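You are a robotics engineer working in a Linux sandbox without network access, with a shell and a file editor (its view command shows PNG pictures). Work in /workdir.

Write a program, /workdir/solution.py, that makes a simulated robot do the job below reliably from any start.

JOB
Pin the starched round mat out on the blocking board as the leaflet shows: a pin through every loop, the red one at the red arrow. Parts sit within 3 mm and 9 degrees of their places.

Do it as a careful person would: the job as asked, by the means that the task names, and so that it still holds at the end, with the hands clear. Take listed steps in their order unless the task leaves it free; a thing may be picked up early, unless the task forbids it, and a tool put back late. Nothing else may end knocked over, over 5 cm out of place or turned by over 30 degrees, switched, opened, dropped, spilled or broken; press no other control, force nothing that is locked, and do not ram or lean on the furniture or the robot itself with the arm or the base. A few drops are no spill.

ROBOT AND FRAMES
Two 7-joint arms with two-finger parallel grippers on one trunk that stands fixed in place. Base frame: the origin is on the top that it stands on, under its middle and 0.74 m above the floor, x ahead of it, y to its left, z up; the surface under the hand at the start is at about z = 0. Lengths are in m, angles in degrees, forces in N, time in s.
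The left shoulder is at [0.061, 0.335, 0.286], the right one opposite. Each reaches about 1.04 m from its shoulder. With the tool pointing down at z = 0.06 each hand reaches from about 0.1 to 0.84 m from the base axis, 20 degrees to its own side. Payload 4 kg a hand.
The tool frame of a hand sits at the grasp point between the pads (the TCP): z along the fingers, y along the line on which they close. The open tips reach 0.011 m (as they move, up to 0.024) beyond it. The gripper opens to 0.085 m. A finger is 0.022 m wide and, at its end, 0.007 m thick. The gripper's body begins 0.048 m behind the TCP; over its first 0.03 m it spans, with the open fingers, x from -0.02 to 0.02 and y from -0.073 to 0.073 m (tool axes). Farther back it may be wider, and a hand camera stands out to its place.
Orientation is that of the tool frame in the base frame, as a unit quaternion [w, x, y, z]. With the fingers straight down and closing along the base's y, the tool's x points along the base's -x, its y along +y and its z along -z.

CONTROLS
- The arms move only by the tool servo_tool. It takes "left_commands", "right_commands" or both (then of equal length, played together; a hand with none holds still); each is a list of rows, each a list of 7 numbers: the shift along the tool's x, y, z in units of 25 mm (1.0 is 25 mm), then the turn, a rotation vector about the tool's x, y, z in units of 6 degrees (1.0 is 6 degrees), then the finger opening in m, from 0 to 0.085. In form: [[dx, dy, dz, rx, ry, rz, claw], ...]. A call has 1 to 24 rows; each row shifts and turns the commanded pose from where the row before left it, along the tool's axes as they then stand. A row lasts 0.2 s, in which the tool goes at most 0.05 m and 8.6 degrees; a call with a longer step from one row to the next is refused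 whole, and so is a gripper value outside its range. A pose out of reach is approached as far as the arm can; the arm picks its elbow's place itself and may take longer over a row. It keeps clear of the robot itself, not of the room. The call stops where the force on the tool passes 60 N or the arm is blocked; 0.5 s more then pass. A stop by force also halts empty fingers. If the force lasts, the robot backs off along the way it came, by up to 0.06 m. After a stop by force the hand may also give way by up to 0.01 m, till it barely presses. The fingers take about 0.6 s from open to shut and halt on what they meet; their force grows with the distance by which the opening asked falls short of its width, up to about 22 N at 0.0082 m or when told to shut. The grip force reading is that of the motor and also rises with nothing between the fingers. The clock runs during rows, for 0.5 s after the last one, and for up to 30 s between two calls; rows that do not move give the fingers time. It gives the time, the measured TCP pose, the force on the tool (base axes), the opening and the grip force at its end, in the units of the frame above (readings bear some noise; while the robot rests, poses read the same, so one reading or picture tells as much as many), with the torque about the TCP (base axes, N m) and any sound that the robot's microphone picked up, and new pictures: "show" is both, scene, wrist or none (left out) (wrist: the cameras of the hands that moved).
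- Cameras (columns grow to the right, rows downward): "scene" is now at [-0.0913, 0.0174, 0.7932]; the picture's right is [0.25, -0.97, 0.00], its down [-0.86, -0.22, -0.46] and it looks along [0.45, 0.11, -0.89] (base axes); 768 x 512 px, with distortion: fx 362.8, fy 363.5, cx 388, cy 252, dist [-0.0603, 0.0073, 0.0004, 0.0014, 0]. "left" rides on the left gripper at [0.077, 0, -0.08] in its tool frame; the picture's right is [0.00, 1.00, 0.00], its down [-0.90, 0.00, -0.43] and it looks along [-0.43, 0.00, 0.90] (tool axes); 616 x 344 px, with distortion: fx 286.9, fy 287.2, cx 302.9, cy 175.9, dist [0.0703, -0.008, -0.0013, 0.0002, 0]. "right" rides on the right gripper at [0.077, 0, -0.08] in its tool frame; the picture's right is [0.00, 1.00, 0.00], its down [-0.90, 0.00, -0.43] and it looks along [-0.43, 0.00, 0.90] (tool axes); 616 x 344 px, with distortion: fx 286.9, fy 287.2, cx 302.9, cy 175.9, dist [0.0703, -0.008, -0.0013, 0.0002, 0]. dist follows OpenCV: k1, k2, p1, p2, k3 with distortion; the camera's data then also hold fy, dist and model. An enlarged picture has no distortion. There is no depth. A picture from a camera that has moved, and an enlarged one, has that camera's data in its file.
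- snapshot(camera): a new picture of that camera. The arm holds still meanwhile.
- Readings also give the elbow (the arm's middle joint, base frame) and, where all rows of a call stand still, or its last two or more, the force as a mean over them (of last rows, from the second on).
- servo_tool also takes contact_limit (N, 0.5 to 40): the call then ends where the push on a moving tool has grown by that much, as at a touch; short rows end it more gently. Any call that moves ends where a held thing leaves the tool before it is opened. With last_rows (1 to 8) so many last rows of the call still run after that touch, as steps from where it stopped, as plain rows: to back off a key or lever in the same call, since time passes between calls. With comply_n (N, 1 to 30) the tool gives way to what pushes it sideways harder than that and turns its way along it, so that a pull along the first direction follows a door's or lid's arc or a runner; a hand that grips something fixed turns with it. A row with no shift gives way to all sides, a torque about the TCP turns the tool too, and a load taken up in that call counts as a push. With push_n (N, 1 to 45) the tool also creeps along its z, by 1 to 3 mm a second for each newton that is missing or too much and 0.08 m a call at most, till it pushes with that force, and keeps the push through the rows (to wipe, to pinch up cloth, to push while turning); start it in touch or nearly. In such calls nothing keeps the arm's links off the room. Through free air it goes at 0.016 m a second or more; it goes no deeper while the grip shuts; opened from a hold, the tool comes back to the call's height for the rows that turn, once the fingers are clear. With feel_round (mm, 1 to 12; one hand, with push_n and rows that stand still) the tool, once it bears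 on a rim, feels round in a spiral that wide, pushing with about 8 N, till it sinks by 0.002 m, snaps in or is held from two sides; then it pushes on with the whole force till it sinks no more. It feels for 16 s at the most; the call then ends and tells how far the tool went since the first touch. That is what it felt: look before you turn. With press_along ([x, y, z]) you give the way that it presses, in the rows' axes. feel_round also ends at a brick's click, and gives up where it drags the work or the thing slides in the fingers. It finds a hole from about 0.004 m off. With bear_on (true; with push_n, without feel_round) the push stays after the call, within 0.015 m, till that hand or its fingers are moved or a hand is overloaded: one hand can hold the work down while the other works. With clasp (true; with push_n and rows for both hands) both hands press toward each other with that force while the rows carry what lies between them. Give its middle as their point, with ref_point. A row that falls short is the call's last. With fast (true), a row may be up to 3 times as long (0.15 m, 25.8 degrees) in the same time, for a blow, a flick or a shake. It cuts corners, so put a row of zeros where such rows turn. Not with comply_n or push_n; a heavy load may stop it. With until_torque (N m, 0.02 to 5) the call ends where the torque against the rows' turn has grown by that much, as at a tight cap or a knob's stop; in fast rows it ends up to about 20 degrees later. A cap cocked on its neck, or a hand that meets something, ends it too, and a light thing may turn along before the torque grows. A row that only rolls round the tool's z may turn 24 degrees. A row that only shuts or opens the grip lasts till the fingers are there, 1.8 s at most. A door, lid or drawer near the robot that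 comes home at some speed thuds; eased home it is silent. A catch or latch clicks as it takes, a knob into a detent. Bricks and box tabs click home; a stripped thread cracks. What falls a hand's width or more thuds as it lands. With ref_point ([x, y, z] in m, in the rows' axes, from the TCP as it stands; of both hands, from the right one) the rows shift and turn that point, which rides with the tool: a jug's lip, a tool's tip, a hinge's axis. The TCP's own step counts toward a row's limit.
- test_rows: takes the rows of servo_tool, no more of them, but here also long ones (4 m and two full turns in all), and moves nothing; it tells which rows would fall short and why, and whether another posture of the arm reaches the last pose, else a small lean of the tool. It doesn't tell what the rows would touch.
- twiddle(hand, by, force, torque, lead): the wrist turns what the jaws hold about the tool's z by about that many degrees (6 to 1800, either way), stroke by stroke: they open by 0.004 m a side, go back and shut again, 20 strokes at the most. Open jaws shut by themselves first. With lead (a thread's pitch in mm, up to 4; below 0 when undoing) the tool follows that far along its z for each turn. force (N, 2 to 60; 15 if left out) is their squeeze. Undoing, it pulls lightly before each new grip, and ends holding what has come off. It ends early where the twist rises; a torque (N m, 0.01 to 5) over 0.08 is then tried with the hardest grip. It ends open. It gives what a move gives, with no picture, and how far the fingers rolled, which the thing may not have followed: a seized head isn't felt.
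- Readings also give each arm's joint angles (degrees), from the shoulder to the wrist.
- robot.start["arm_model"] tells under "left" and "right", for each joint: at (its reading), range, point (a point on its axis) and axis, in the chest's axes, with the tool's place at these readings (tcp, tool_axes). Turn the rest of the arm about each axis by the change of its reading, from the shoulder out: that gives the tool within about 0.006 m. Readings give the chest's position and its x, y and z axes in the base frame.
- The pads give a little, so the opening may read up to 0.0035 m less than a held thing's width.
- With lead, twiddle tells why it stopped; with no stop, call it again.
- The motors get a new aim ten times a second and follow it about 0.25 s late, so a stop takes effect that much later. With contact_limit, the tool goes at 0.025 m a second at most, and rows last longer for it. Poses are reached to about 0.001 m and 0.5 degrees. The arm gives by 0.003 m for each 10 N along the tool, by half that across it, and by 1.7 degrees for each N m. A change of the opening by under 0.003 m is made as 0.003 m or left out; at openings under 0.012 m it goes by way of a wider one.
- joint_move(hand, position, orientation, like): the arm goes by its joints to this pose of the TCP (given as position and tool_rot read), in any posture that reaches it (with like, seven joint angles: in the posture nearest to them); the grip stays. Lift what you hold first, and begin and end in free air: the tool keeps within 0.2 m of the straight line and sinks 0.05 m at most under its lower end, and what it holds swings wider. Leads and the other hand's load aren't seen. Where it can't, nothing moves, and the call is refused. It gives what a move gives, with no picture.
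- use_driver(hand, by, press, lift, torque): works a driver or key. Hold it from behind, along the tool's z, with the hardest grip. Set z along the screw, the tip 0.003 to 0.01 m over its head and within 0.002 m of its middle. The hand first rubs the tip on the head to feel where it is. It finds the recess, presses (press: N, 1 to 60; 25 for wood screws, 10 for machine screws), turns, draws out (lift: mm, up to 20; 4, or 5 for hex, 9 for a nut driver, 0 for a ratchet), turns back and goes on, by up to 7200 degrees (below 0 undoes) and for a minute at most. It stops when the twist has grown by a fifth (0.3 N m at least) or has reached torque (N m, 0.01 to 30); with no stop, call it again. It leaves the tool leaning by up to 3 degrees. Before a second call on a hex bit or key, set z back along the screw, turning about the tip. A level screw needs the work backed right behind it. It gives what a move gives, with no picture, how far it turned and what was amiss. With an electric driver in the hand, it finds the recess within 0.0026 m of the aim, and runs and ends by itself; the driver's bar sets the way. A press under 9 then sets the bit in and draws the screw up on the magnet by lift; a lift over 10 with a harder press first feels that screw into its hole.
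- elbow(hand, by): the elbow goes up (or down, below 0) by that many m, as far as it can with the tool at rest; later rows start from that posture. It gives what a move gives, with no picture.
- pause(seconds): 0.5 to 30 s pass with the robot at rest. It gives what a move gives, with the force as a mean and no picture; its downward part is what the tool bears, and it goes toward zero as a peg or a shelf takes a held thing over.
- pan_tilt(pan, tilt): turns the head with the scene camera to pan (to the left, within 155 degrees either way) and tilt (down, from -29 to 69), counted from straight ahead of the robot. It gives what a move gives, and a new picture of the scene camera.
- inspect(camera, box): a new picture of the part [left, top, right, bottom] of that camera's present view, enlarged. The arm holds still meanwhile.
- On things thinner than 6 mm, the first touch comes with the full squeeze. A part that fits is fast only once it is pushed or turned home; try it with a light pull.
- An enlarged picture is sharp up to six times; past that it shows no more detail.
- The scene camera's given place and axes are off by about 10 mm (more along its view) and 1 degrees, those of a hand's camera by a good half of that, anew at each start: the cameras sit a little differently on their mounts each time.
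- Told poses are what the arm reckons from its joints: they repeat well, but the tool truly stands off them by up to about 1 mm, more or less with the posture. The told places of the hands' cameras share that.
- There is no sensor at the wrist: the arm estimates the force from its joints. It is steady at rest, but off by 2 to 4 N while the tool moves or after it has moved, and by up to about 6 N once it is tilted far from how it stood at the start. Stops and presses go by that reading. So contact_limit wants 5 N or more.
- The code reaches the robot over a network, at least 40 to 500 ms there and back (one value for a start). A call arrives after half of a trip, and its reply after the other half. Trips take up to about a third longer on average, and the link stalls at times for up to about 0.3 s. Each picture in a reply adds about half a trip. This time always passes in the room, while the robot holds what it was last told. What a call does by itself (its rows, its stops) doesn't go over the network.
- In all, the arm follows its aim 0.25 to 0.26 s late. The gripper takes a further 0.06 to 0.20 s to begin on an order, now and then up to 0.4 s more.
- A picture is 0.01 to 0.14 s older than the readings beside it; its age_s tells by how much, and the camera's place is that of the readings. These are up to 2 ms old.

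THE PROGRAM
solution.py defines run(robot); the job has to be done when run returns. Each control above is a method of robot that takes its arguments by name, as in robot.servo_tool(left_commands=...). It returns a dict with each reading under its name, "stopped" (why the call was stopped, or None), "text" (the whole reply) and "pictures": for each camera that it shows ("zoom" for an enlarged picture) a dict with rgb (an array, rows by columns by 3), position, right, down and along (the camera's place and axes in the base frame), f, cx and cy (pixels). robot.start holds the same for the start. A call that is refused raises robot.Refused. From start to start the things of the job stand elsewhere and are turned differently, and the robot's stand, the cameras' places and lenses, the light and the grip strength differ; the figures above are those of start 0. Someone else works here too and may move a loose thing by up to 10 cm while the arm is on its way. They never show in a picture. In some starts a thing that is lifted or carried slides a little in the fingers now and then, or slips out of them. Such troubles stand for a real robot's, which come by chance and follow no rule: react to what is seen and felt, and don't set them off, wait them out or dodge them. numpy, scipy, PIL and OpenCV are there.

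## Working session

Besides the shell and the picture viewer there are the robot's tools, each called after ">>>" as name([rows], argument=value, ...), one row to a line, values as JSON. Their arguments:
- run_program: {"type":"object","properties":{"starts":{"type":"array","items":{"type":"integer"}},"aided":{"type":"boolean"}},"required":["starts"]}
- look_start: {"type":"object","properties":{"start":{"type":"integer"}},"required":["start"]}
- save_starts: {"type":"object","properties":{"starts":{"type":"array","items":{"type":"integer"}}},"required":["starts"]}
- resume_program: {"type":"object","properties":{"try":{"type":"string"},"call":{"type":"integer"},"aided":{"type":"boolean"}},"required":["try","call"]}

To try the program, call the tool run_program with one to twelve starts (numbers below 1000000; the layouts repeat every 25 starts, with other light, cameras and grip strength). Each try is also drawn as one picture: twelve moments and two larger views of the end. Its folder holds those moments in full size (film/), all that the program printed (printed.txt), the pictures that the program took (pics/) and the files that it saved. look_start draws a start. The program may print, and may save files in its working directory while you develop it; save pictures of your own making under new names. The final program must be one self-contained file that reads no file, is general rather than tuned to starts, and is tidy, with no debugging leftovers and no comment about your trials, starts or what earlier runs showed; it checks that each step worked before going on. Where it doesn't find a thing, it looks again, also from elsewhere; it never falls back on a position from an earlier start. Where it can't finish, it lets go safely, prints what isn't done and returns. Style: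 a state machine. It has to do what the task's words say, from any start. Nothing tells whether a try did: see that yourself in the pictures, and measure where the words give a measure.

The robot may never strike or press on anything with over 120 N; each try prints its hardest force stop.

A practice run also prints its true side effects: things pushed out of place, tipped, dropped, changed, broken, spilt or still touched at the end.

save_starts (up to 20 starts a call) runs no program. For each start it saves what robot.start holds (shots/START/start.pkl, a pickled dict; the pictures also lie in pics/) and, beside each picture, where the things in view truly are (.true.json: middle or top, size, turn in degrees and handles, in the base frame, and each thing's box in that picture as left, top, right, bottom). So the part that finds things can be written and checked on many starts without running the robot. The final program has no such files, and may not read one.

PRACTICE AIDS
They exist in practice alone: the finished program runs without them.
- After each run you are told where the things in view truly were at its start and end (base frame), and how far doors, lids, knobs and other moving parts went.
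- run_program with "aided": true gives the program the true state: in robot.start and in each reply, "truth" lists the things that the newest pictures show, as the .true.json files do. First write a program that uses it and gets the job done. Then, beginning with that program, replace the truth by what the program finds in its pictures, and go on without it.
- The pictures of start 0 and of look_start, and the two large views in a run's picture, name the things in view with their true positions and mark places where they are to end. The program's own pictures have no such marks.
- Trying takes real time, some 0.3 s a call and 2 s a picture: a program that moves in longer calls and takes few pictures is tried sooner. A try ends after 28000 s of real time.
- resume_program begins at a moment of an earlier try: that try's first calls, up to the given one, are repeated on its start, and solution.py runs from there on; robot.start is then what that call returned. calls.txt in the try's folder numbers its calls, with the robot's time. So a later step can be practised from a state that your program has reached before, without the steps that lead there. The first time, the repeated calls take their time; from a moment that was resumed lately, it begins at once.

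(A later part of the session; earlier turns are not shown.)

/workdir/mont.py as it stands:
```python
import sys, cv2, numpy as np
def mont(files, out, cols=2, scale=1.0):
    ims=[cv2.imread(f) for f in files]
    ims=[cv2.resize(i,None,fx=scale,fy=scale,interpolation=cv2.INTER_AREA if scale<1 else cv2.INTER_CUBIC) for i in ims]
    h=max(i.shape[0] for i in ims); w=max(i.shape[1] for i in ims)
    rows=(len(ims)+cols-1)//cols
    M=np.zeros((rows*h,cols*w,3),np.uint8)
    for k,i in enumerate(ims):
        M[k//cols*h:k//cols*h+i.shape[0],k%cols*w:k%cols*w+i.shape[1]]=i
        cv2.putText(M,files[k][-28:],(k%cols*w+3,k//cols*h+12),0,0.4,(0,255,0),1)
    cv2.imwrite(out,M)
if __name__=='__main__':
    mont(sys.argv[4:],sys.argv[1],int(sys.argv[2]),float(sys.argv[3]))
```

View /workdir/pics/m1.png

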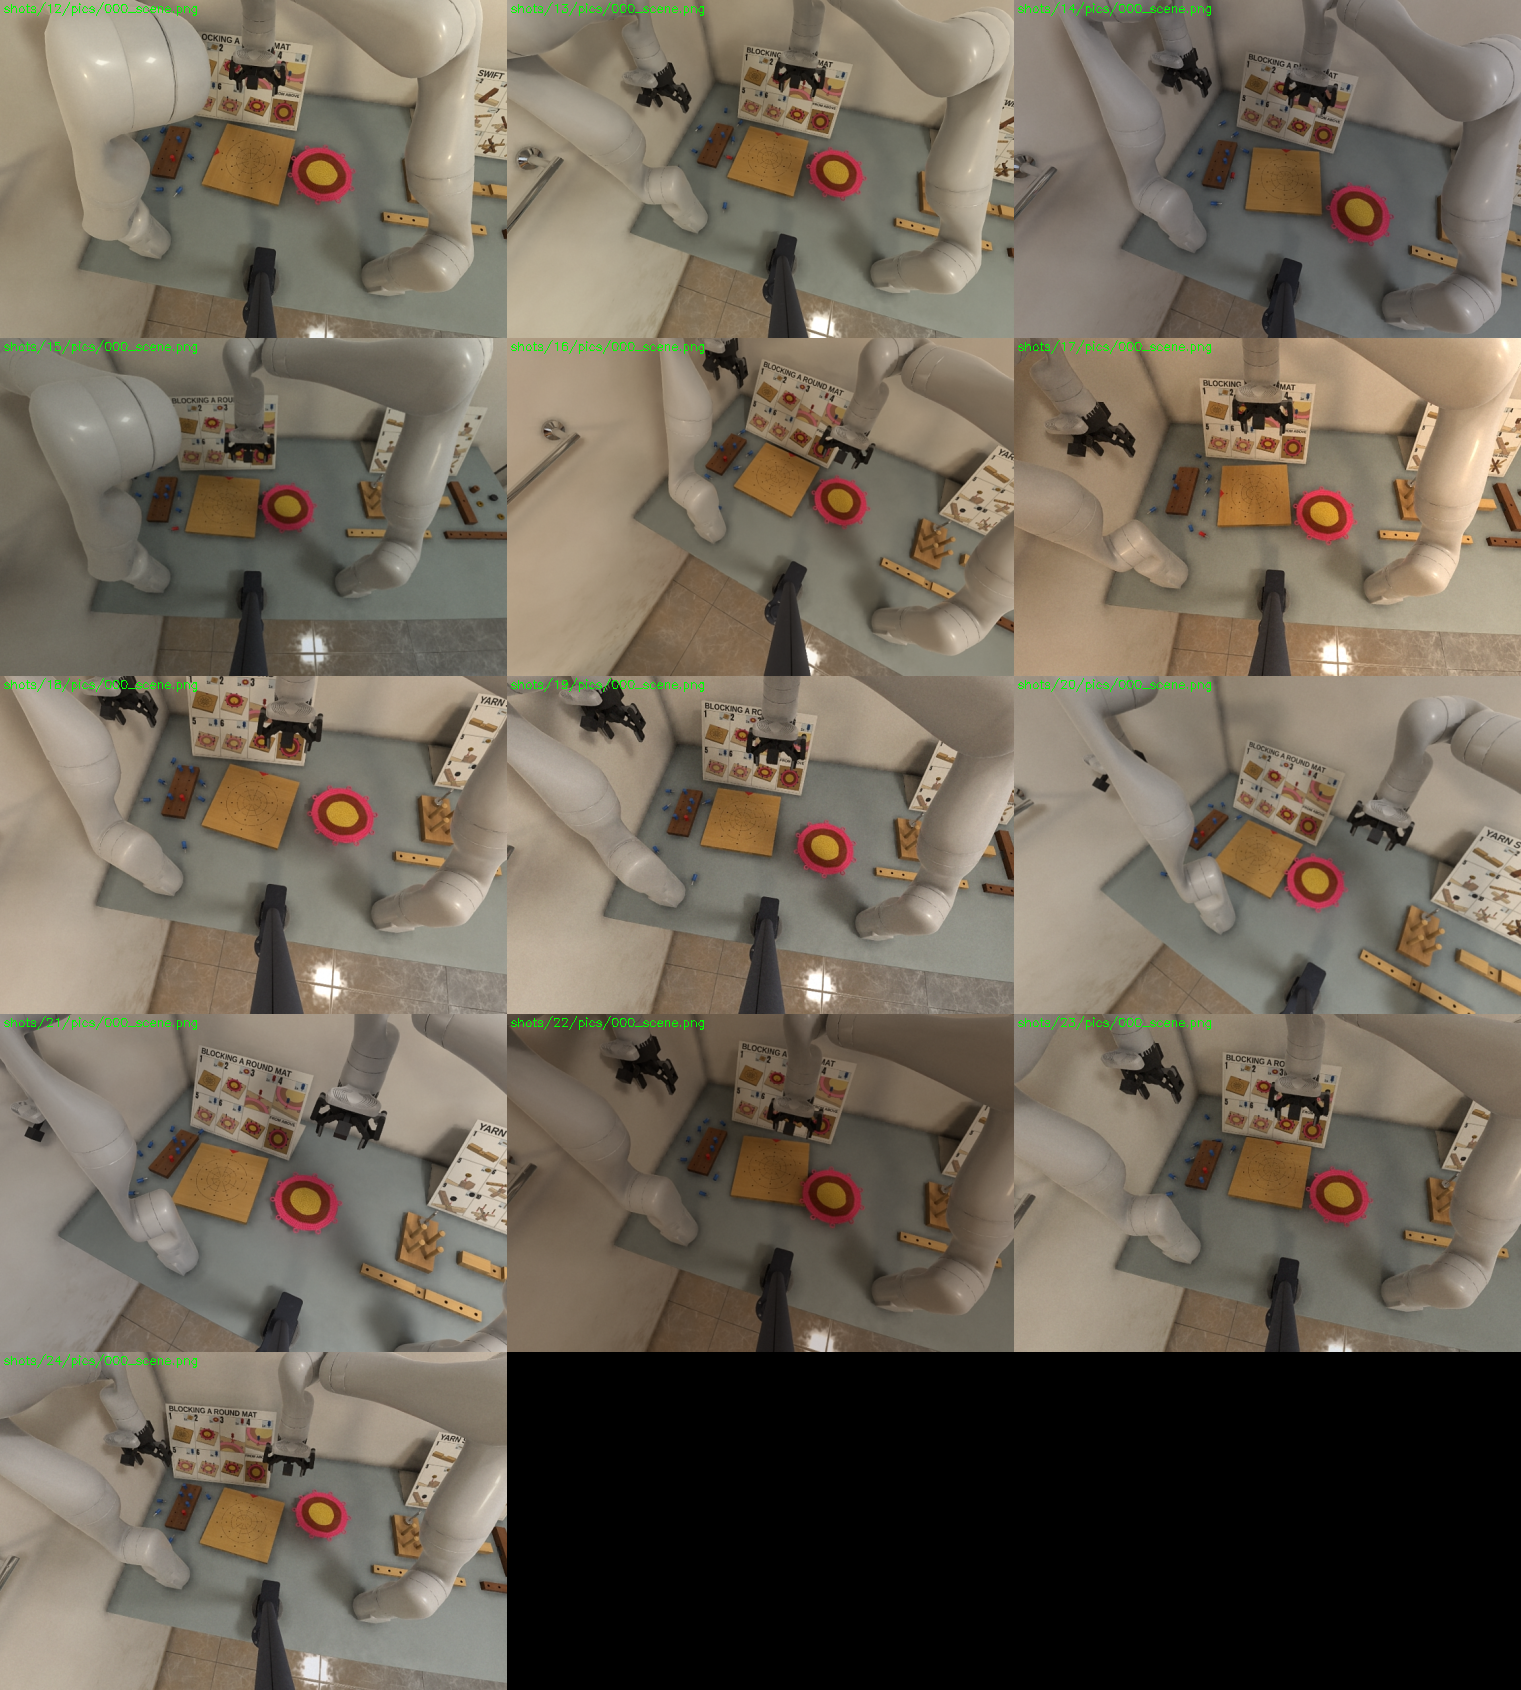

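```bash
cd /workdir; cat > base.py <<'E'
import numpy as np, cv2
from scipy.spatial.transform import Rotation as Rot
def q2R(q): return Rot.from_quat([q[1],q[2],q[3],q[0]]).as_matrix()
def R2q(R):
    q=Rot.from_matrix(R).as_quat(); return [q[3],q[0],q[1],q[2]]
def Rz(a): return Rot.from_euler('z',a,degrees=True).as_matrix()
def Ry(a): return Rot.from_euler('y',a,degrees=True).as_matrix()
def Rx(a): return Rot.from_euler('x',a,degrees=True).as_matrix()
DOWN=np.diag([-1.,1,-1])
class B:
    def __init__(s,robot):
        s.r=robot; s.last=robot.start; s.claw={h:min(0.085,robot.start[h+'_finger_gap']) for h in('left','right')}
    def pose(s,h): return np.array(s.last[h+'_position']),q2R(s.last[h+'_tool_rot'])
    def rows(s,h,p,R,claw,step=0.04,astep=8):
        p0,R0=s.pose(h); p=np.array(p,float)
        rv=Rot.from_matrix(R0.T@R).as_rotvec()
        n=int(max(1,np.ceil(np.linalg.norm(p-p0)/step),np.ceil(np.degrees(np.linalg.norm(rv))/astep)))
        out=[];Rc=R0
        for i in range(n):
            out.append([*(Rc.T@(p-p0)/n/0.025),*(np.degrees(rv)/n/6),claw]); Rc=Rc@Rot.from_rotvec(rv/n).as_matrix()
        return [[float(x) for x in r] for r in out]
    def go(s,h,p,R=None,claw=None,step=0.04,**kw):
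        if R is None: R=s.pose(h)[1]
        if claw is not None: s.claw[h]=claw
        rows=s.rows(h,p,R,s.claw[h],step)
        for i in range(0,len(rows),24):
            s.last=s.r.servo_tool(**{h+'_commands':rows[i:i+24]},**kw)
        print('go',h,np.round(p,4),'->',s.last[h+'_position'],s.last[h+'_joint angles'],s.last[h+'_wrist_force'],s.last[h+'_finger_gap'],s.last['stopped'])
        return s.last
E
cat base.py > solution.py; cat >> solution.py <<'E'
def run(robot):
    b=B(robot)
    b.go('right',[0.25,-0.3,0.3],DOWN)
    print(b.last['text'])
    r=robot.inspect(camera='scene',box=[320,40,530,210]); print(r['text']); print({k:v for k,v in r['pictures']['zoom'].items() if k!='rgb'},r['pictures']['zoom']['rgb'].shape)
    b.go('right',[0.36,0.12,0.22],Ry(-40)@DOWN)
    robot.snapshot(camera='right')
    robot.inspect(camera='right',box=[100,0,500,260])
    b.go('right',[0.27,-0.14,0.17],DOWN)
    robot.snapshot(camera='right')
    robot.inspect(camera='right',box=[150,0,460,240])
    b.go('right',[0.33,0.105,0.15],DOWN)
    robot.snapshot(camera='right')
    robot.inspect(camera='right',box=[110,0,500,280])
    b.go('left',[0.37,0.449,0.04],DOWN)
    robot.snapshot(camera='left')
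    r=robot.inspect(camera='left',box=[250,160,356,260])
    print({k:v for k,v in r['pictures']['zoom'].items() if k!='rgb'},r['pictures']['zoom']['rgb'].shape)
    print(r.get('truth'))
E
```

```text
(no output)
```

>>> run_program(starts=[0], aided=true)

```text
start 0: the program ran to its end; ended at 16 s after 14 calls; force stops 0; side effects: none; picture: runs/003_start0/film.png
truly, at the start (base frame, m): blocking board middle [0.348, 0.105, 0.01], turned 169.0 degrees; starched round mat middle [0.265, -0.139, 0.048], turned -74.0 degrees; red blocking pin middle [0.339, 0.304, 0.007], turned 105.0 degrees; blue blocking pin middle [0.37, 0.449, 0.007], turned 5.0 degrees; blue blocking pin middle [0.424, 0.304, 0.007], turned 133.0 degrees; blue blocking pin middle [0.43, 0.488, 0.007], turned -14.0 degrees; blue blocking pin middle [0.415, 0.356, 0.024], turned 90.0 degrees; blue blocking pin middle [0.5, 0.473, 0.007], turned 98.0 degrees; blue blocking pin middle [0.475, 0.299, 0.007], turned -49.0 degrees; blue blocking pin middle [0.248, 0.491, 0.007], turned 13.0 degrees; blue blocking pin middle [0.255, 0.298, 0.007], turned 58.0 degrees; blue blocking pin middle [0.335, 0.396, 0.024], turned 90.0 degrees; pin block middle [0.375, 0.375, 0.01], turned -90.0 degrees; leaflet middle [0.629, 0.126, 0.133], turned -92.0 degrees
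truly, at the end (base frame, m): blocking board middle [0.348, 0.105, 0.01], turned 169.0 degrees; starched round mat middle [0.265, -0.139, 0.048], turned -74.0 degrees; red blocking pin middle [0.339, 0.304, 0.007], turned 105.0 degrees; blue blocking pin middle [0.311, 0.48, 0.007], turned -167.0 degrees; blue blocking pin middle [0.424, 0.304, 0.007], turned 133.0 degrees; blue blocking pin middle [0.43, 0.488, 0.007], turned -14.0 degrees; blue blocking pin middle [0.415, 0.356, 0.024], turned 90.0 degrees; blue blocking pin middle [0.5, 0.473, 0.007], turned 98.0 degrees; blue blocking pin middle [0.475, 0.299, 0.007], turned -49.0 degrees; blue blocking pin middle [0.248, 0.491, 0.007], turned 13.0 degrees; blue blocking pin middle [0.255, 0.298, 0.007], turned 58.0 degrees; blue blocking pin middle [0.335, 0.396, 0.024], turned 90.0 degrees; pin block middle [0.375, 0.375, 0.01], turned -90.0 degrees; leaflet middle [0.629, 0.126, 0.133], turned -92.0 degrees
 -24.5, 85.5, 17.5, 59.9, 107.8] [0.4, 0.7, 0.6] 0.0851 None
go left [0.37  0.449 0.04 ] -> [0.3693, 0.4492, 0.0398] [-7.4, 32.4, 18.7, 128.2, -25.9, 22.9, -132.5] [0.2, -1.2, 1.1] 0.0851 None
{'position': array([0.2921, 0.4489, 0.1211]), 'right': array([1.5e-03, 1.0e+00, 3.0e-04]), 'down': array([ 0.9026, -0.0015,  0.4305]), 'along': array([ 4.305e-01, -4.000e-04, -9.026e-01]), 'f': 999.2, 'cx': 307.5, 'cy': 55.3, 'age_s': 0.054} (346, 616, 3)
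[{'name': 'blocking board', 'centre': [0.348, 0.105, 0.01], 'size': [0.26, 0.26, 0.02], 'yaw': 169.0, 'tilt': 0, 'foot_top_z': [0.0, 0.02]}, {'name': 'starched round mat', 'centre': [0.265, -0.139, 0.048], 'size': [0.215, 0.226, 0.004], 'yaw': -74.0, 'tilt': 0, 'foot_top_z': [0.046, 0.05]}, {'name': 'red blocking pin', 'centre': [0.339, 0.304, 0.007], 'size': [0.014, 0.014, 0.038], 'yaw': 105.0, 'tilt': 90, 'foot_top_z': [0.0, 0.014]}, {'name': 'blue blocking pin', 'centre': [0.311, 0.48, 0.007], 'size': [0.014, 0.014, 0.038], 'yaw': -167.0, 'tilt': 90, 'foot_top_z': [-0.003, 0.017]}, {'name': 'blue blocking pin', 'centre': [0.424, 0.304, 0.007], 'size': [0.014, 0.014, 0.038], 'yaw': 133.0, 'tilt': 90, 'foot_top_z': [0.0, 0.014]}, {'name': 'blue blocking pin', 'centre': [0.43, 0.488, 0.007], 'size': [0.014, 0.014, 0.038], 'yaw': -14.0, 'tilt': 90, 'foot_top_z': [0.0, 0.014]}, {'name': 'blue blocking pin', 'centre': [0.415, 0.356, 0.024], 'size': [0.014, 0.014, 0.038], 'yaw': 90.0, 'tilt': 2, 'foot_top_z': [0.005, 0.043]}, {'name': 'blue blocking pin', 'centre': [0.5, 0.473, 0.007], 'size': [0.014, 0.014, 0.038], 'yaw': 98.0, 'tilt': 90, 'foot_top_z': [0.0, 0.014]}, {'name': 'blue blocking pin', 'centre': [0.475, 0.299, 0.007], 'size': [0.014, 0.014, 0.038], 'yaw': -49.0, 'tilt': 90, 'foot_top_z': [0.0, 0.014]}, {'name': 'blue blocking pin', 'centre': [0.248, 0.491, 0.007], 'size': [0.014, 0.014, 0.038], 'yaw': 13.0, 'tilt': 90, 'foot_top_z': [0.0, 0.014]}, {'name': 'blue blocking pin', 'centre': [0.255, 0.298, 0.007], 'size': [0.014, 0.014, 0.038], 'yaw': 58.0, 'tilt': 90, 'foot_top_z': [0.0, 0.014]}, {'name': 'blue blocking pin', 'centre': [0.335, 0.396, 0.024], 'size': [0.014, 0.014, 0.038], 'yaw': 90.0, 'tilt': 2, 'foot_top_z': [0.005, 0.043]}, {'name': 'pin block', 'centre':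 [0.375, 0.375, 0.01], 'size': [0.08, 0.205, 0.02], 'yaw': -90.0, 'tilt': 0, 'foot_top_z': [0.0, 0.02]}, {'name': 'leaflet', 'centre': [0.629, 0.126, 0.133], 'size': [0.42, 0.193, 0.265], 'yaw': -92.0, 'tilt': 0, 'foot_top_z': [0.0, 0.265]}]
```

```bash
cd /workdir; ls runs/003_start0 runs/003_start0/pics; cut -c1-300 runs/003_start0/printed.txt; cat runs/003_start0/calls.txt | cut -c1-150; python3 mont.py pics/m1.png 2 1.3 runs/003_start0/pics/*zoom*.png
```

```text
runs/003_start0:
calls.txt
film
film.png
pics
printed.txt
solution.py

runs/003_start0/pics:
000_left.json
000_left.png
000_right.json
000_right.png
000_scene.json
000_scene.png
002_zoom.json
002_zoom.png
005_right.json
005_right.png
006_zoom.json
006_zoom.png
008_right.json
008_right.png
009_zoom.json
009_zoom.png
012_right.json
012_right.png
013_zoom.json
013_zoom.png
015_left.json
015_left.png
016_zoom.json
016_zoom.png
go right [ 0.25 -0.3   0.3 ] -> [0.2492, -0.3005, 0.3004] [30.7, -16.9, 15.7, 121.0, 4.4, 75.1, 163.2] [0.7, 1.7, 0.7] 0.0851 None
t: 2.6
left_position: [0.4012, 0.453, 0.2871]
left_tool_rot: [0.0, 0.001, 1.0, 0.0]
left_wrist_force: [-0.1, 0.2, -0.3]
left_torque: [-0.01, -0.02, -0.01]
left_finger_gap: 0.0851
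left_gripper_force: 0.1
left_joint angles: [5.5, 9.3, 30.1, 101.2, -4.9, 70.9, -154.0]
left_elbow: [0.1311, 0.3291, 0.701]
right_position: [0.2492, -0.3005, 0.3004]
right_tool_rot: [0.001, 0.0, 1.0, 0.003]
right_wrist_force: [0.7, 1.7, 0.7]
right_torque: [-0.29, 0.01, -0.07]
right_finger_gap: 0.0851
right_gripper_force: 0.1
right_joint angles: [30.7, -16.9, 15.7, 121.0, 4.4, 75.1, 163.2]
right_elbow: [-0.0408, -0.396, 0.689]
right joints allow a turn about the tool's z of: [360.0, -100.0]
chest position: [-0.0002, 0.0001, 0.2857]
chest axes: [[1.0, 0.0, 0.0], [0.0, 1.0, 0.0], [0.0, 0.0, 1.0]]
head pan, tilt: [14.2, 62.4]
2.91 times; it has an f, cx and cy of its own
{'position': array([-0.0913,  0.0174,  0.7932]), 'right': array([ 0.246 , -0.9693,  0.    ]), 'down': array([-0.8591, -0.218 , -0.463 ]), 'along': array([ 0.4488,  0.1139, -0.8864]), 'f': 1055.5, 'cx': 273.3, 'cy': 634.1, 'age_s': 0.027} (512, 768, 3)
go right [0.36 0.12 0.22] -> [0.3602, 0.1194, 0.2165] [66.2, 32.0, -16.2, 96.6, 57.7, 60.8, 66.7] [0.4, -2.3, -0.4] 0.0851 None
go right [ 0.27 -0.14  0.17] -> [0.2702, -0.1395, 0.1696] [16.4, 10.2, -28.9, 126.2, 6.9, 44.8, 130.3] [0.1, 1.0, 1.1] 0.0851 None
go right [0.33  0.105 0.15 ] -> [0.3303, 0.1048, 0.148] [43.5, 38.8, -24.5, 85.5, 17.5, 59.9, 107.8] [0.4, 0.7, 0.6] 0.0851 None
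go left [0.37  0.449 0.04 ] -> [0.3693, 0.4492, 0.0398] [-7.4, 32.4, 18.7, 128.2, -25.9, 22.9, -132.5] [0.2, -1.2, 1.1] 0.0851 None
{'position': array([0.2921, 0.4489, 0.1211]), 'right': array([1.5e-03, 1.0e+00, 3.0e-04]), 'down': array([ 0.9026, -0.0015,  0.4305]), 'along': array([ 4.305e-01, -4.000e-04, -9.026e-01]), 'f': 999.2, 'cx': 307.5, 'cy': 55.3, 'age_s': 0.054} (346, 616, 3)
[{'name': 'blocking board', 'centre': [0.348, 0.105, 0.01], 'size': [0.26, 0.26, 0.02], 'yaw': 169.0, 'tilt': 0, 'foot_top_z': [0.0, 0.02]}, {'name': 'starched round mat', 'centre': [0.265, -0.139, 0.048], 'size': [0.215, 0.226, 0.004], 'yaw': -74.0, 'tilt': 0, 'foot_top_z': [0.046, 0.05]}, {'name':
1 2.6 s servo_tool
2 2.9 s inspect
3 6.2 s servo_tool
4 6.5 s snapshot
5 6.8 s inspect
6 9.3 s servo_tool
7 9.5 s snapshot
8 9.8 s inspect
9 12.1 s servo_tool
10 12.3 s snapshot
11 12.7 s inspect
12 14.9 s servo_tool
13 15.2 s snapshot
14 15.5 s inspect
```

View /workdir/pics/m1.png

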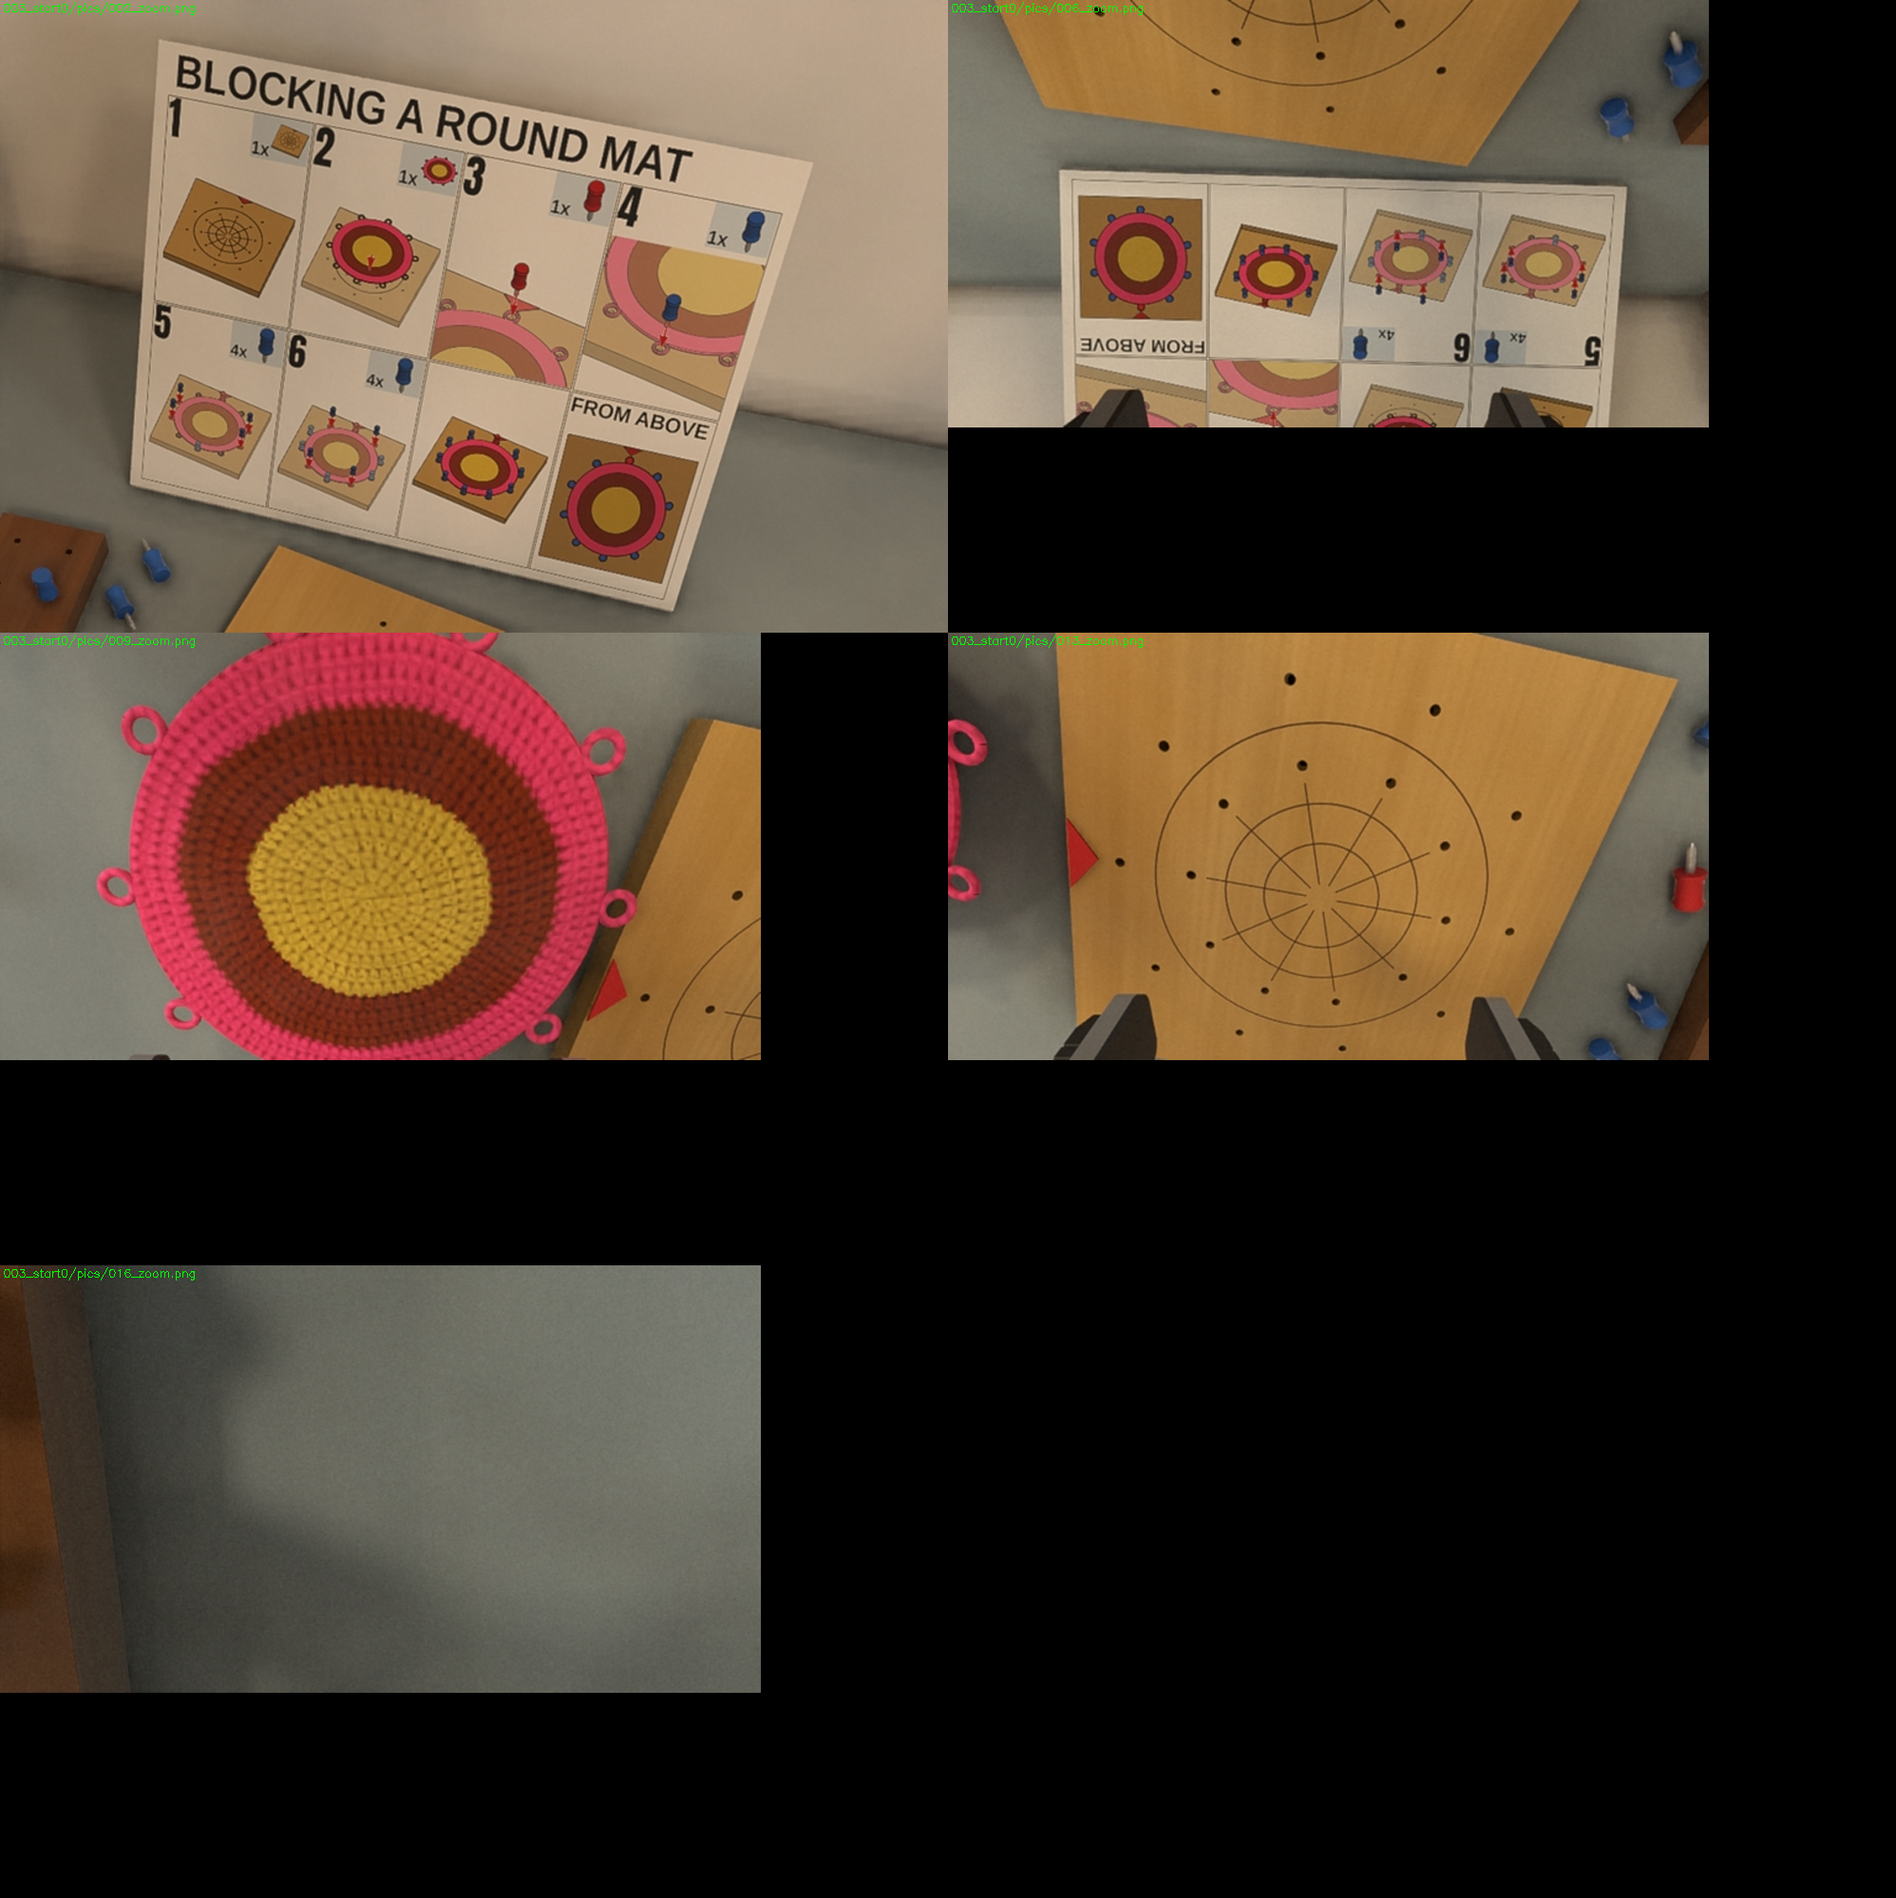

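```bash
cd /workdir; cat >> base.py <<'E'
def proj(pic,P):
    P=np.atleast_2d(P); M=np.array([pic['right'],pic['down'],pic['along']]); c=(P-np.array(pic['position']))@M.T
    K=np.array([[pic['f'],0,pic['cx']],[0,pic.get('fy',pic['f']),pic['cy']],[0,0,1]])
    return cv2.projectPoints(c,np.zeros(3),np.zeros(3),K,np.array(pic.get('dist',[0]*5),float))[0][:,0]
def unproj(pic,uv,z):
    K=np.array([[pic['f'],0,pic['cx']],[0,pic.get('fy',pic['f']),pic['cy']],[0,0,1]])
    n=cv2.undistortPoints(np.array(uv,float).reshape(-1,1,2),K,np.array(pic.get('dist',[0]*5),float))[:,0]
    d=np.c_[n,np.ones(len(n))]@np.array([pic['right'],pic['down'],pic['along']])
    return np.array(pic['position'])+d*((z-pic['position'][2])/d[:,2:3])
def zoomat(robot,cam,P,w=52):
    pic=robot.snapshot(camera=cam)['pictures'][cam]
    u,v=proj(pic,P)[0]; h=w*pic['rgb'].shape[0]/pic['rgb'].shape[1]
    return robot.inspect(camera=cam,box=[int(u-w),int(v-h),int(u+w),int(v+h)])
def find(r,name): return [t for t in r['truth'] if name in t['name']]
E
cat base.py > solution.py; cat >> solution.py <<'E'
def run(robot):
    b=B(robot)
    b.go('right',[0.30,-0.04,0.09],DOWN)
    robot.snapshot(camera='right')
    zoomat(robot,'right',[0.29,-0.038,0.048])
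    b.go('right',[0.30,-0.2,0.25],DOWN)
    b.go('left',[0.38,0.304,0.08],DOWN,0.04)
    zoomat(robot,'left',[0.339,0.304,0.007])
    b.go('left',[0.44,0.356,0.085],Ry(-30)@DOWN,0.04)
    zoomat(robot,'left',[0.415,0.356,0.028])
    b.go('left',[0.40,0.25,0.15],DOWN,0.03)
    Rr=Rz(90)@Ry(-64.5)@DOWN
    b.go('right',[0.38,0.0,0.25],Rr)
    robot.snapshot(camera='right')
    b.go('left',[0.40,0.25,0.15],Rz(90)@DOWN,0.03)
    robot.snapshot(camera='right')
    b.go('left',[0.40,0.25,0.15],Rz(90)@DOWN,0.012)
    robot.snapshot(camera='right')
    zoomat(robot,'right',[0.4,0.25,0.15],80)
    b.go('left',[0.40,0.25,0.15],DOWN,0.012)
    zoomat(robot,'right',[0.4,0.25,0.15],80)
    b.go('right',[0.30,-0.3,0.25],DOWN)
    b.go('left',[0.35,0.1,0.3],DOWN,0.012)
    robot.pan_tilt(pan=70,tilt=45)
    robot.pan_tilt(pan=20,tilt=15)
E
```

```text
(no output)
```

>>> run_program(starts=[0])

```text
start 0: the program ran to its end; ended at 37 s after 27 calls; force stops 0; side effects: none; picture: runs/004_start0/film.png
truly, at the start (base frame, m): blocking board middle [0.348, 0.105, 0.01], turned 169.0 degrees; starched round mat middle [0.265, -0.139, 0.048], turned -74.0 degrees; red blocking pin middle [0.339, 0.304, 0.007], turned 105.0 degrees; blue blocking pin middle [0.37, 0.449, 0.007], turned 5.0 degrees; blue blocking pin middle [0.424, 0.304, 0.007], turned 133.0 degrees; blue blocking pin middle [0.43, 0.488, 0.007], turned -14.0 degrees; blue blocking pin middle [0.415, 0.356, 0.024], turned 90.0 degrees; blue blocking pin middle [0.5, 0.473, 0.007], turned 98.0 degrees; blue blocking pin middle [0.475, 0.299, 0.007], turned -49.0 degrees; blue blocking pin middle [0.248, 0.491, 0.007], turned 13.0 degrees; blue blocking pin middle [0.255, 0.298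, 0.007], turned 58.0 degrees; blue blocking pin middle [0.335, 0.396, 0.024], turned 90.0 degrees; pin block middle [0.375, 0.375, 0.01], turned -90.0 degrees; leaflet middle [0.629, 0.126, 0.133], turned -92.0 degrees
truly, at the end (base frame, m): blocking board middle [0.348, 0.105, 0.01], turned 169.0 degrees; starched round mat middle [0.265, -0.139, 0.048], turned -74.0 degrees; blue blocking pin middle [0.424, 0.304, 0.007], turned 133.0 degrees; blue blocking pin middle [0.43, 0.488, 0.007], turned -14.0 degrees; blue blocking pin middle [0.415, 0.356, 0.024], turned 90.0 degrees; blue blocking pin middle [0.5, 0.473, 0.007], turned 98.0 degrees; blue blocking pin middle [0.475, 0.299, 0.007], turned -49.0 degrees; blue blocking pin middle [0.248, 0.491, 0.007], turned 13.0 degrees; blue blocking pin middle [0.335, 0.396, 0.024], turned 90.0 degrees; wooden peg middle [0.345, -0.47, 0.058], turned 90.0 degrees; wooden peg middle [0.395, -0.47, 0.058], turned 90.0 degrees; wooden peg middle [0.345, -0.52, 0.058], turned 90.0 degrees; wooden peg middle [0.395, -0.52, 0.058], turned 90.0 degrees; peg block middle [0.395, -0.495, 0.013], turned -90.0 degrees; steel spindle middle [0.45, -0.495, 0.059], turned 90.0 degrees; beech arm middle [0.245, -0.52, 0.009], turned -90.0 degrees
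go right [ 0.3  -0.04  0.09] -> [0.2997, -0.0404, 0.0901] [49.3, 27.9, -1.3, 117.3, 1.1, 34.7, 128.7] [0.1, 1.1, 1.3] 0.0851 None
go right [ 0.3  -0.2   0.25] -> [0.2993, -0.2002, 0.2497] [29.8, -0.8, 1.7, 118.8, -0.1, 61.9, 151.9] [0.7, 1.9, 1.2] 0.0851 None
go left [0.38  0.304 0.08 ] -> [0.3799, 0.3037, 0.0799] [25.3, 26.0, 27.1, 128.6, -23.3, 30.0, -160.0] [0.1, -0.8, -0.8] 0.04 None
go left [0.44  0.356 0.085] -> [0.4395, 0.3567, 0.0847] [-34.1, 31.2, -35.9, 145.1, -34.0, -25.8, -137.9] [1.0, -1.2, 1.9] 0.04 None
go left [0.4  0.25 0.15] -> [0.4003, 0.2495, 0.1507] [58.4, 26.4, 61.1, 119.5, -29.9, 50.6, -160.5] [0.5, -0.5, -0.7] 0.03 None
go right [0.38 0.   0.25] -> [0.38, 0.0003, 0.2502] [142.3, -89.6, 69.7, 129.0, 81.1, 41.0, 175.2] [-0.6, -1.1, -2.2] 0.0851 None
go left [0.4  0.25 0.15] -> [0.4003, 0.2499, 0.1505] [59.9, 79.9, 120.8, 119.4, -64.7, 110.6, -175.5] [1.4, -1.1, -0.7] 0.03 None
go left [0.4  0.25 0.15] -> [0.4001, 0.2505, 0.1505] [59.8, 79.7, 120.7, 119.3, -64.6, 110.5, -175.4] [1.5, -1.2, -0.6] 0.012 None
go left [0.4  0.25 0.15] -> [0.4006, 0.2498, 0.1497] [64.8, 68.1, 109.6, 119.4, -61.3, 95.1, -119.9] [-1.1, -0.4, -0.7] 0.012 None
go right [ 0.3  -0.3   0.25] -> [0.2995, -0.3006, 0.2502] [109.9, -40.2, 61.7, 124.0, 35.1, 79.8, 118.1] [-0.6, 1.0, 0.8] 0.0851 None
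go left [0.35 0.1  0.3 ] -> [0.3488, 0.0992, 0.3] [90.6, 55.6, 118.7, 99.1, -49.3, 107.4, -155.8] [0.0, -0.2, -0.8] 0.012 None
```

```bash
cd /workdir; cd runs/004_start0/pics; ls *.png | tr '\n' ' '; cd /workdir;  python3 mont.py pics/m1.png 2 1 runs/004_start0/pics/*zoom*.png $(ls runs/004_start0/pics/*right.png | sed -n '4,6p');  python3 mont.py pics/m2.png 2 1 $(ls runs/004_start0/pics/*scene*.png | tail -2)
```

```text
000_left.png 000_right.png 000_scene.png 002_right.png 003_right.png 004_zoom.png 008_left.png 009_zoom.png 012_left.png 013_zoom.png 017_right.png 019_right.png 021_right.png 023_right.png 024_zoom.png 026_right.png 027_zoom.png 031_scene.png 032_scene.png 
```

View /workdir/pics/m1.png

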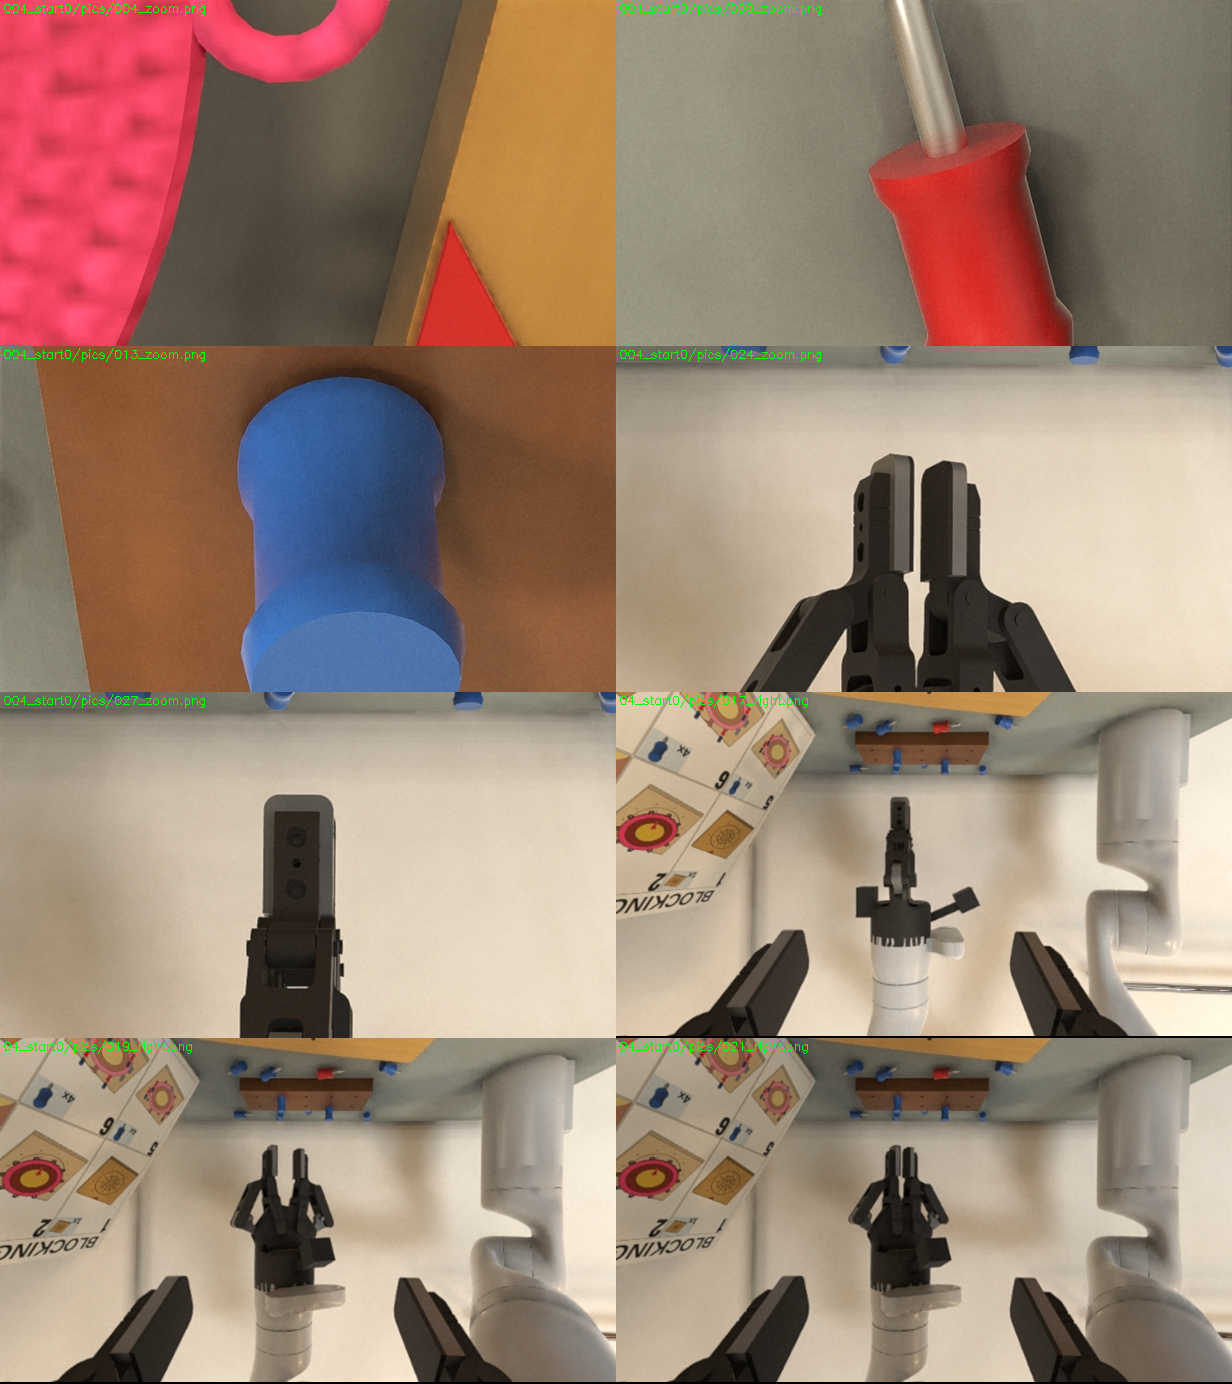

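View /workdir/pics/m2.png

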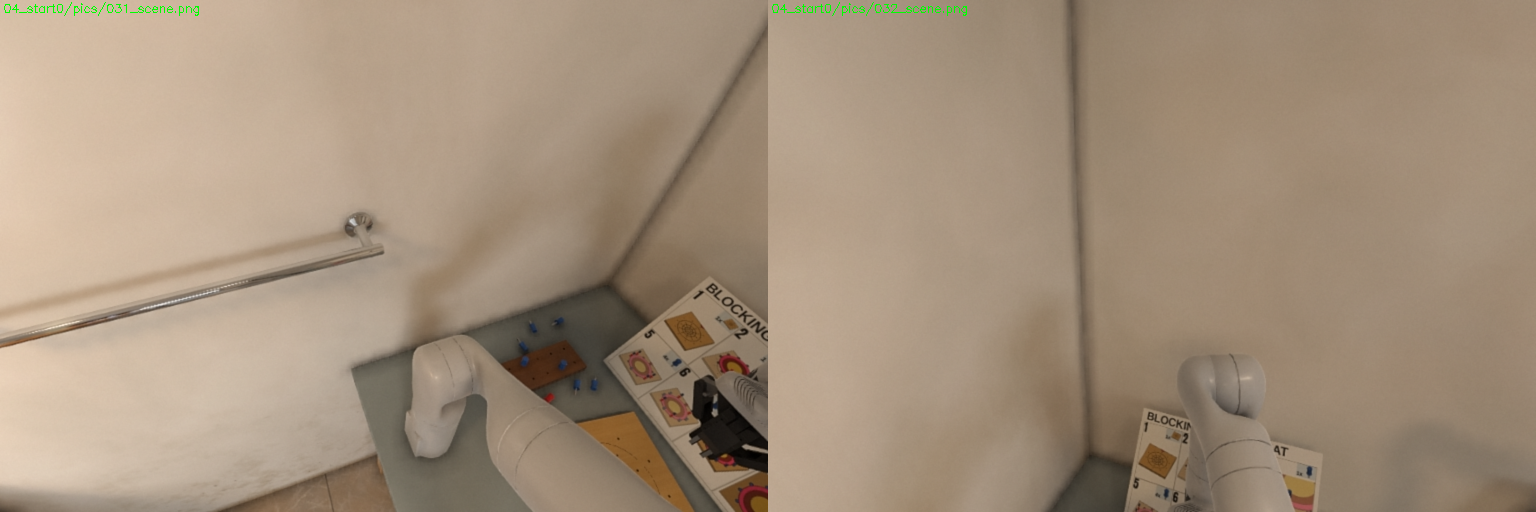

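```bash
cd /workdir; cat > tools.py <<'E'
from base import *
import json
def load(f):
    d=json.load(open(f.replace('.png','.json'))); d={k:(np.array(v) if isinstance(v,list) else v) for k,v in d.items()}
    d['rgb']=cv2.imread(f)[:,:,::-1].copy(); return d
def ortho(pic,O,U,V,ur,vr,res,grid=None):
    us=np.arange(ur[0],ur[1],res); vs=np.arange(vr[0],vr[1],res)
    P=np.array(O)+us[None,:,None]*np.array(U)+vs[:,None,None]*np.array(V)
    c=(P-pic['position'])@np.array([pic['right'],pic['down'],pic['along']]).T
    x=c[...,0]/c[...,2]; y=c[...,1]/c[...,2]; k=pic.get('dist',np.zeros(5)); r=x*x+y*y; g=1+k[0]*r+k[1]*r*r
    u=(x*g+2*k[2]*x*y+k[3]*(r+2*x*x))*pic['f']+pic['cx']; v=(y*g+k[2]*(r+2*y*y)+2*k[3]*x*y)*pic.get('fy',pic['f'])+pic['cy']
    im=cv2.remap(pic['rgb'][:,:,::-1].copy(),u.astype('f4'),v.astype('f4'),cv2.INTER_CUBIC)
    if grid:
        o=im.copy()
        for g in np.arange(np.ceil(ur[0]/grid),ur[1]/grid)*grid:
            i=int(round((g-ur[0])/res)); cv2.line(o,(i,0),(i,len(vs)),(0,255,0),1); cv2.putText(im,f'{g*1000:.0f}',(i+1,10),0,0.35,(0,0,0),1)
        for g in np.arange(np.ceil(vr[0]/grid),vr[1]/grid)*grid:
            i=int(round((g-vr[0])/res)); cv2.line(o,(0,i),(len(us),i),(0,255,0),1); cv2.putText(im,f'{g*1000:.0f}',(0,i-1),0,0.35,(0,0,0),1)
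        im=cv2.addWeighted(im,.75,o,.25,0)
    return im
E
python3 - <<'E'
from tools import *
D='runs/004_start0/pics/'
a=ortho(load(D+'017_right.png'),[0.4003,0.2495,0.1507],[-1,0,0],[0,0,-1],(-0.08,0.13),(-0.22,0.04),0.0004,0.02)
b=ortho(load(D+'019_right.png'),[0.4003,0.2495,0.1507],[-1,0,0],[0,0,-1],(-0.09,0.09),(-0.22,0.04),0.0004,0.02)
c=ortho(load(D+'021_right.png'),[0.4003,0.2495,0.1507],[-1,0,0],[0,0,-1],(-0.09,0.09),(-0.22,0.04),0.0004,0.02)
cv2.imwrite('pics/m1.png',np.hstack([a,b,c]))
D3='runs/003_start0/pics/'
a=ortho(load(D3+'008_right.png'),[0.265,-0.139,0.049],[0,1,0],[1,0,0],(-0.13,0.13),(-0.13,0.13),0.0004,0.02)
R=Rz(169)
b=ortho(load(D3+'013_zoom.png'),[0.348,0.105,0.02],R[:,1],R[:,0],(-0.14,0.14),(-0.13,0.13),0.0004,0.02)
R=Rz(15)
c=ortho(load(D+'008_left.png'),[0.339,0.304,0.007],R[:,1],R[:,0],(-0.016,0.016),(-0.035,0.03),0.0001,0.005)
cv2.imwrite('pics/m2.png',np.hstack([a[:650],b[:650],c[:650]]))
p=load(D+'031_scene.png')
print(unproj(p,[[352,368],[610,283],[480,325],[372,440]],0))
for uv,y in [((358,224),0.55),((383,250),0.49),((0,340),0.49)]:
    q=unproj(p,[uv],0)[0]-p['position']; print(p['position']+q*(y-p['position'][1])/q[1])
p=load(D3+'002_zoom.png')
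for uv,z in [((162,40),0.265),((828,166),0.265),((133,493),0.003),((686,622),0.003)]:
    print(unproj(p,[np.array(uv)*768/965],z))
E
```

```text
[[-6.78631003e-02  5.11421032e-01  0.00000000e+00]
 [ 7.30274186e-01  5.06149416e-01  1.11022302e-16]
 [ 2.86997574e-01  5.13664181e-01  0.00000000e+00]
 [-7.41709039e-02  3.37408917e-01  0.00000000e+00]]
[-0.01555491  0.55        0.41164172]
[0.00876647 0.49       0.3965235 ]
[-0.54291351  0.49        0.41178835]
[[0.6772583  0.33223454 0.265     ]]
[[ 0.65974497 -0.09089768  0.265     ]]
[[0.52288423 0.33901066 0.003     ]]
[[ 0.50757447 -0.08576968  0.003     ]]
```

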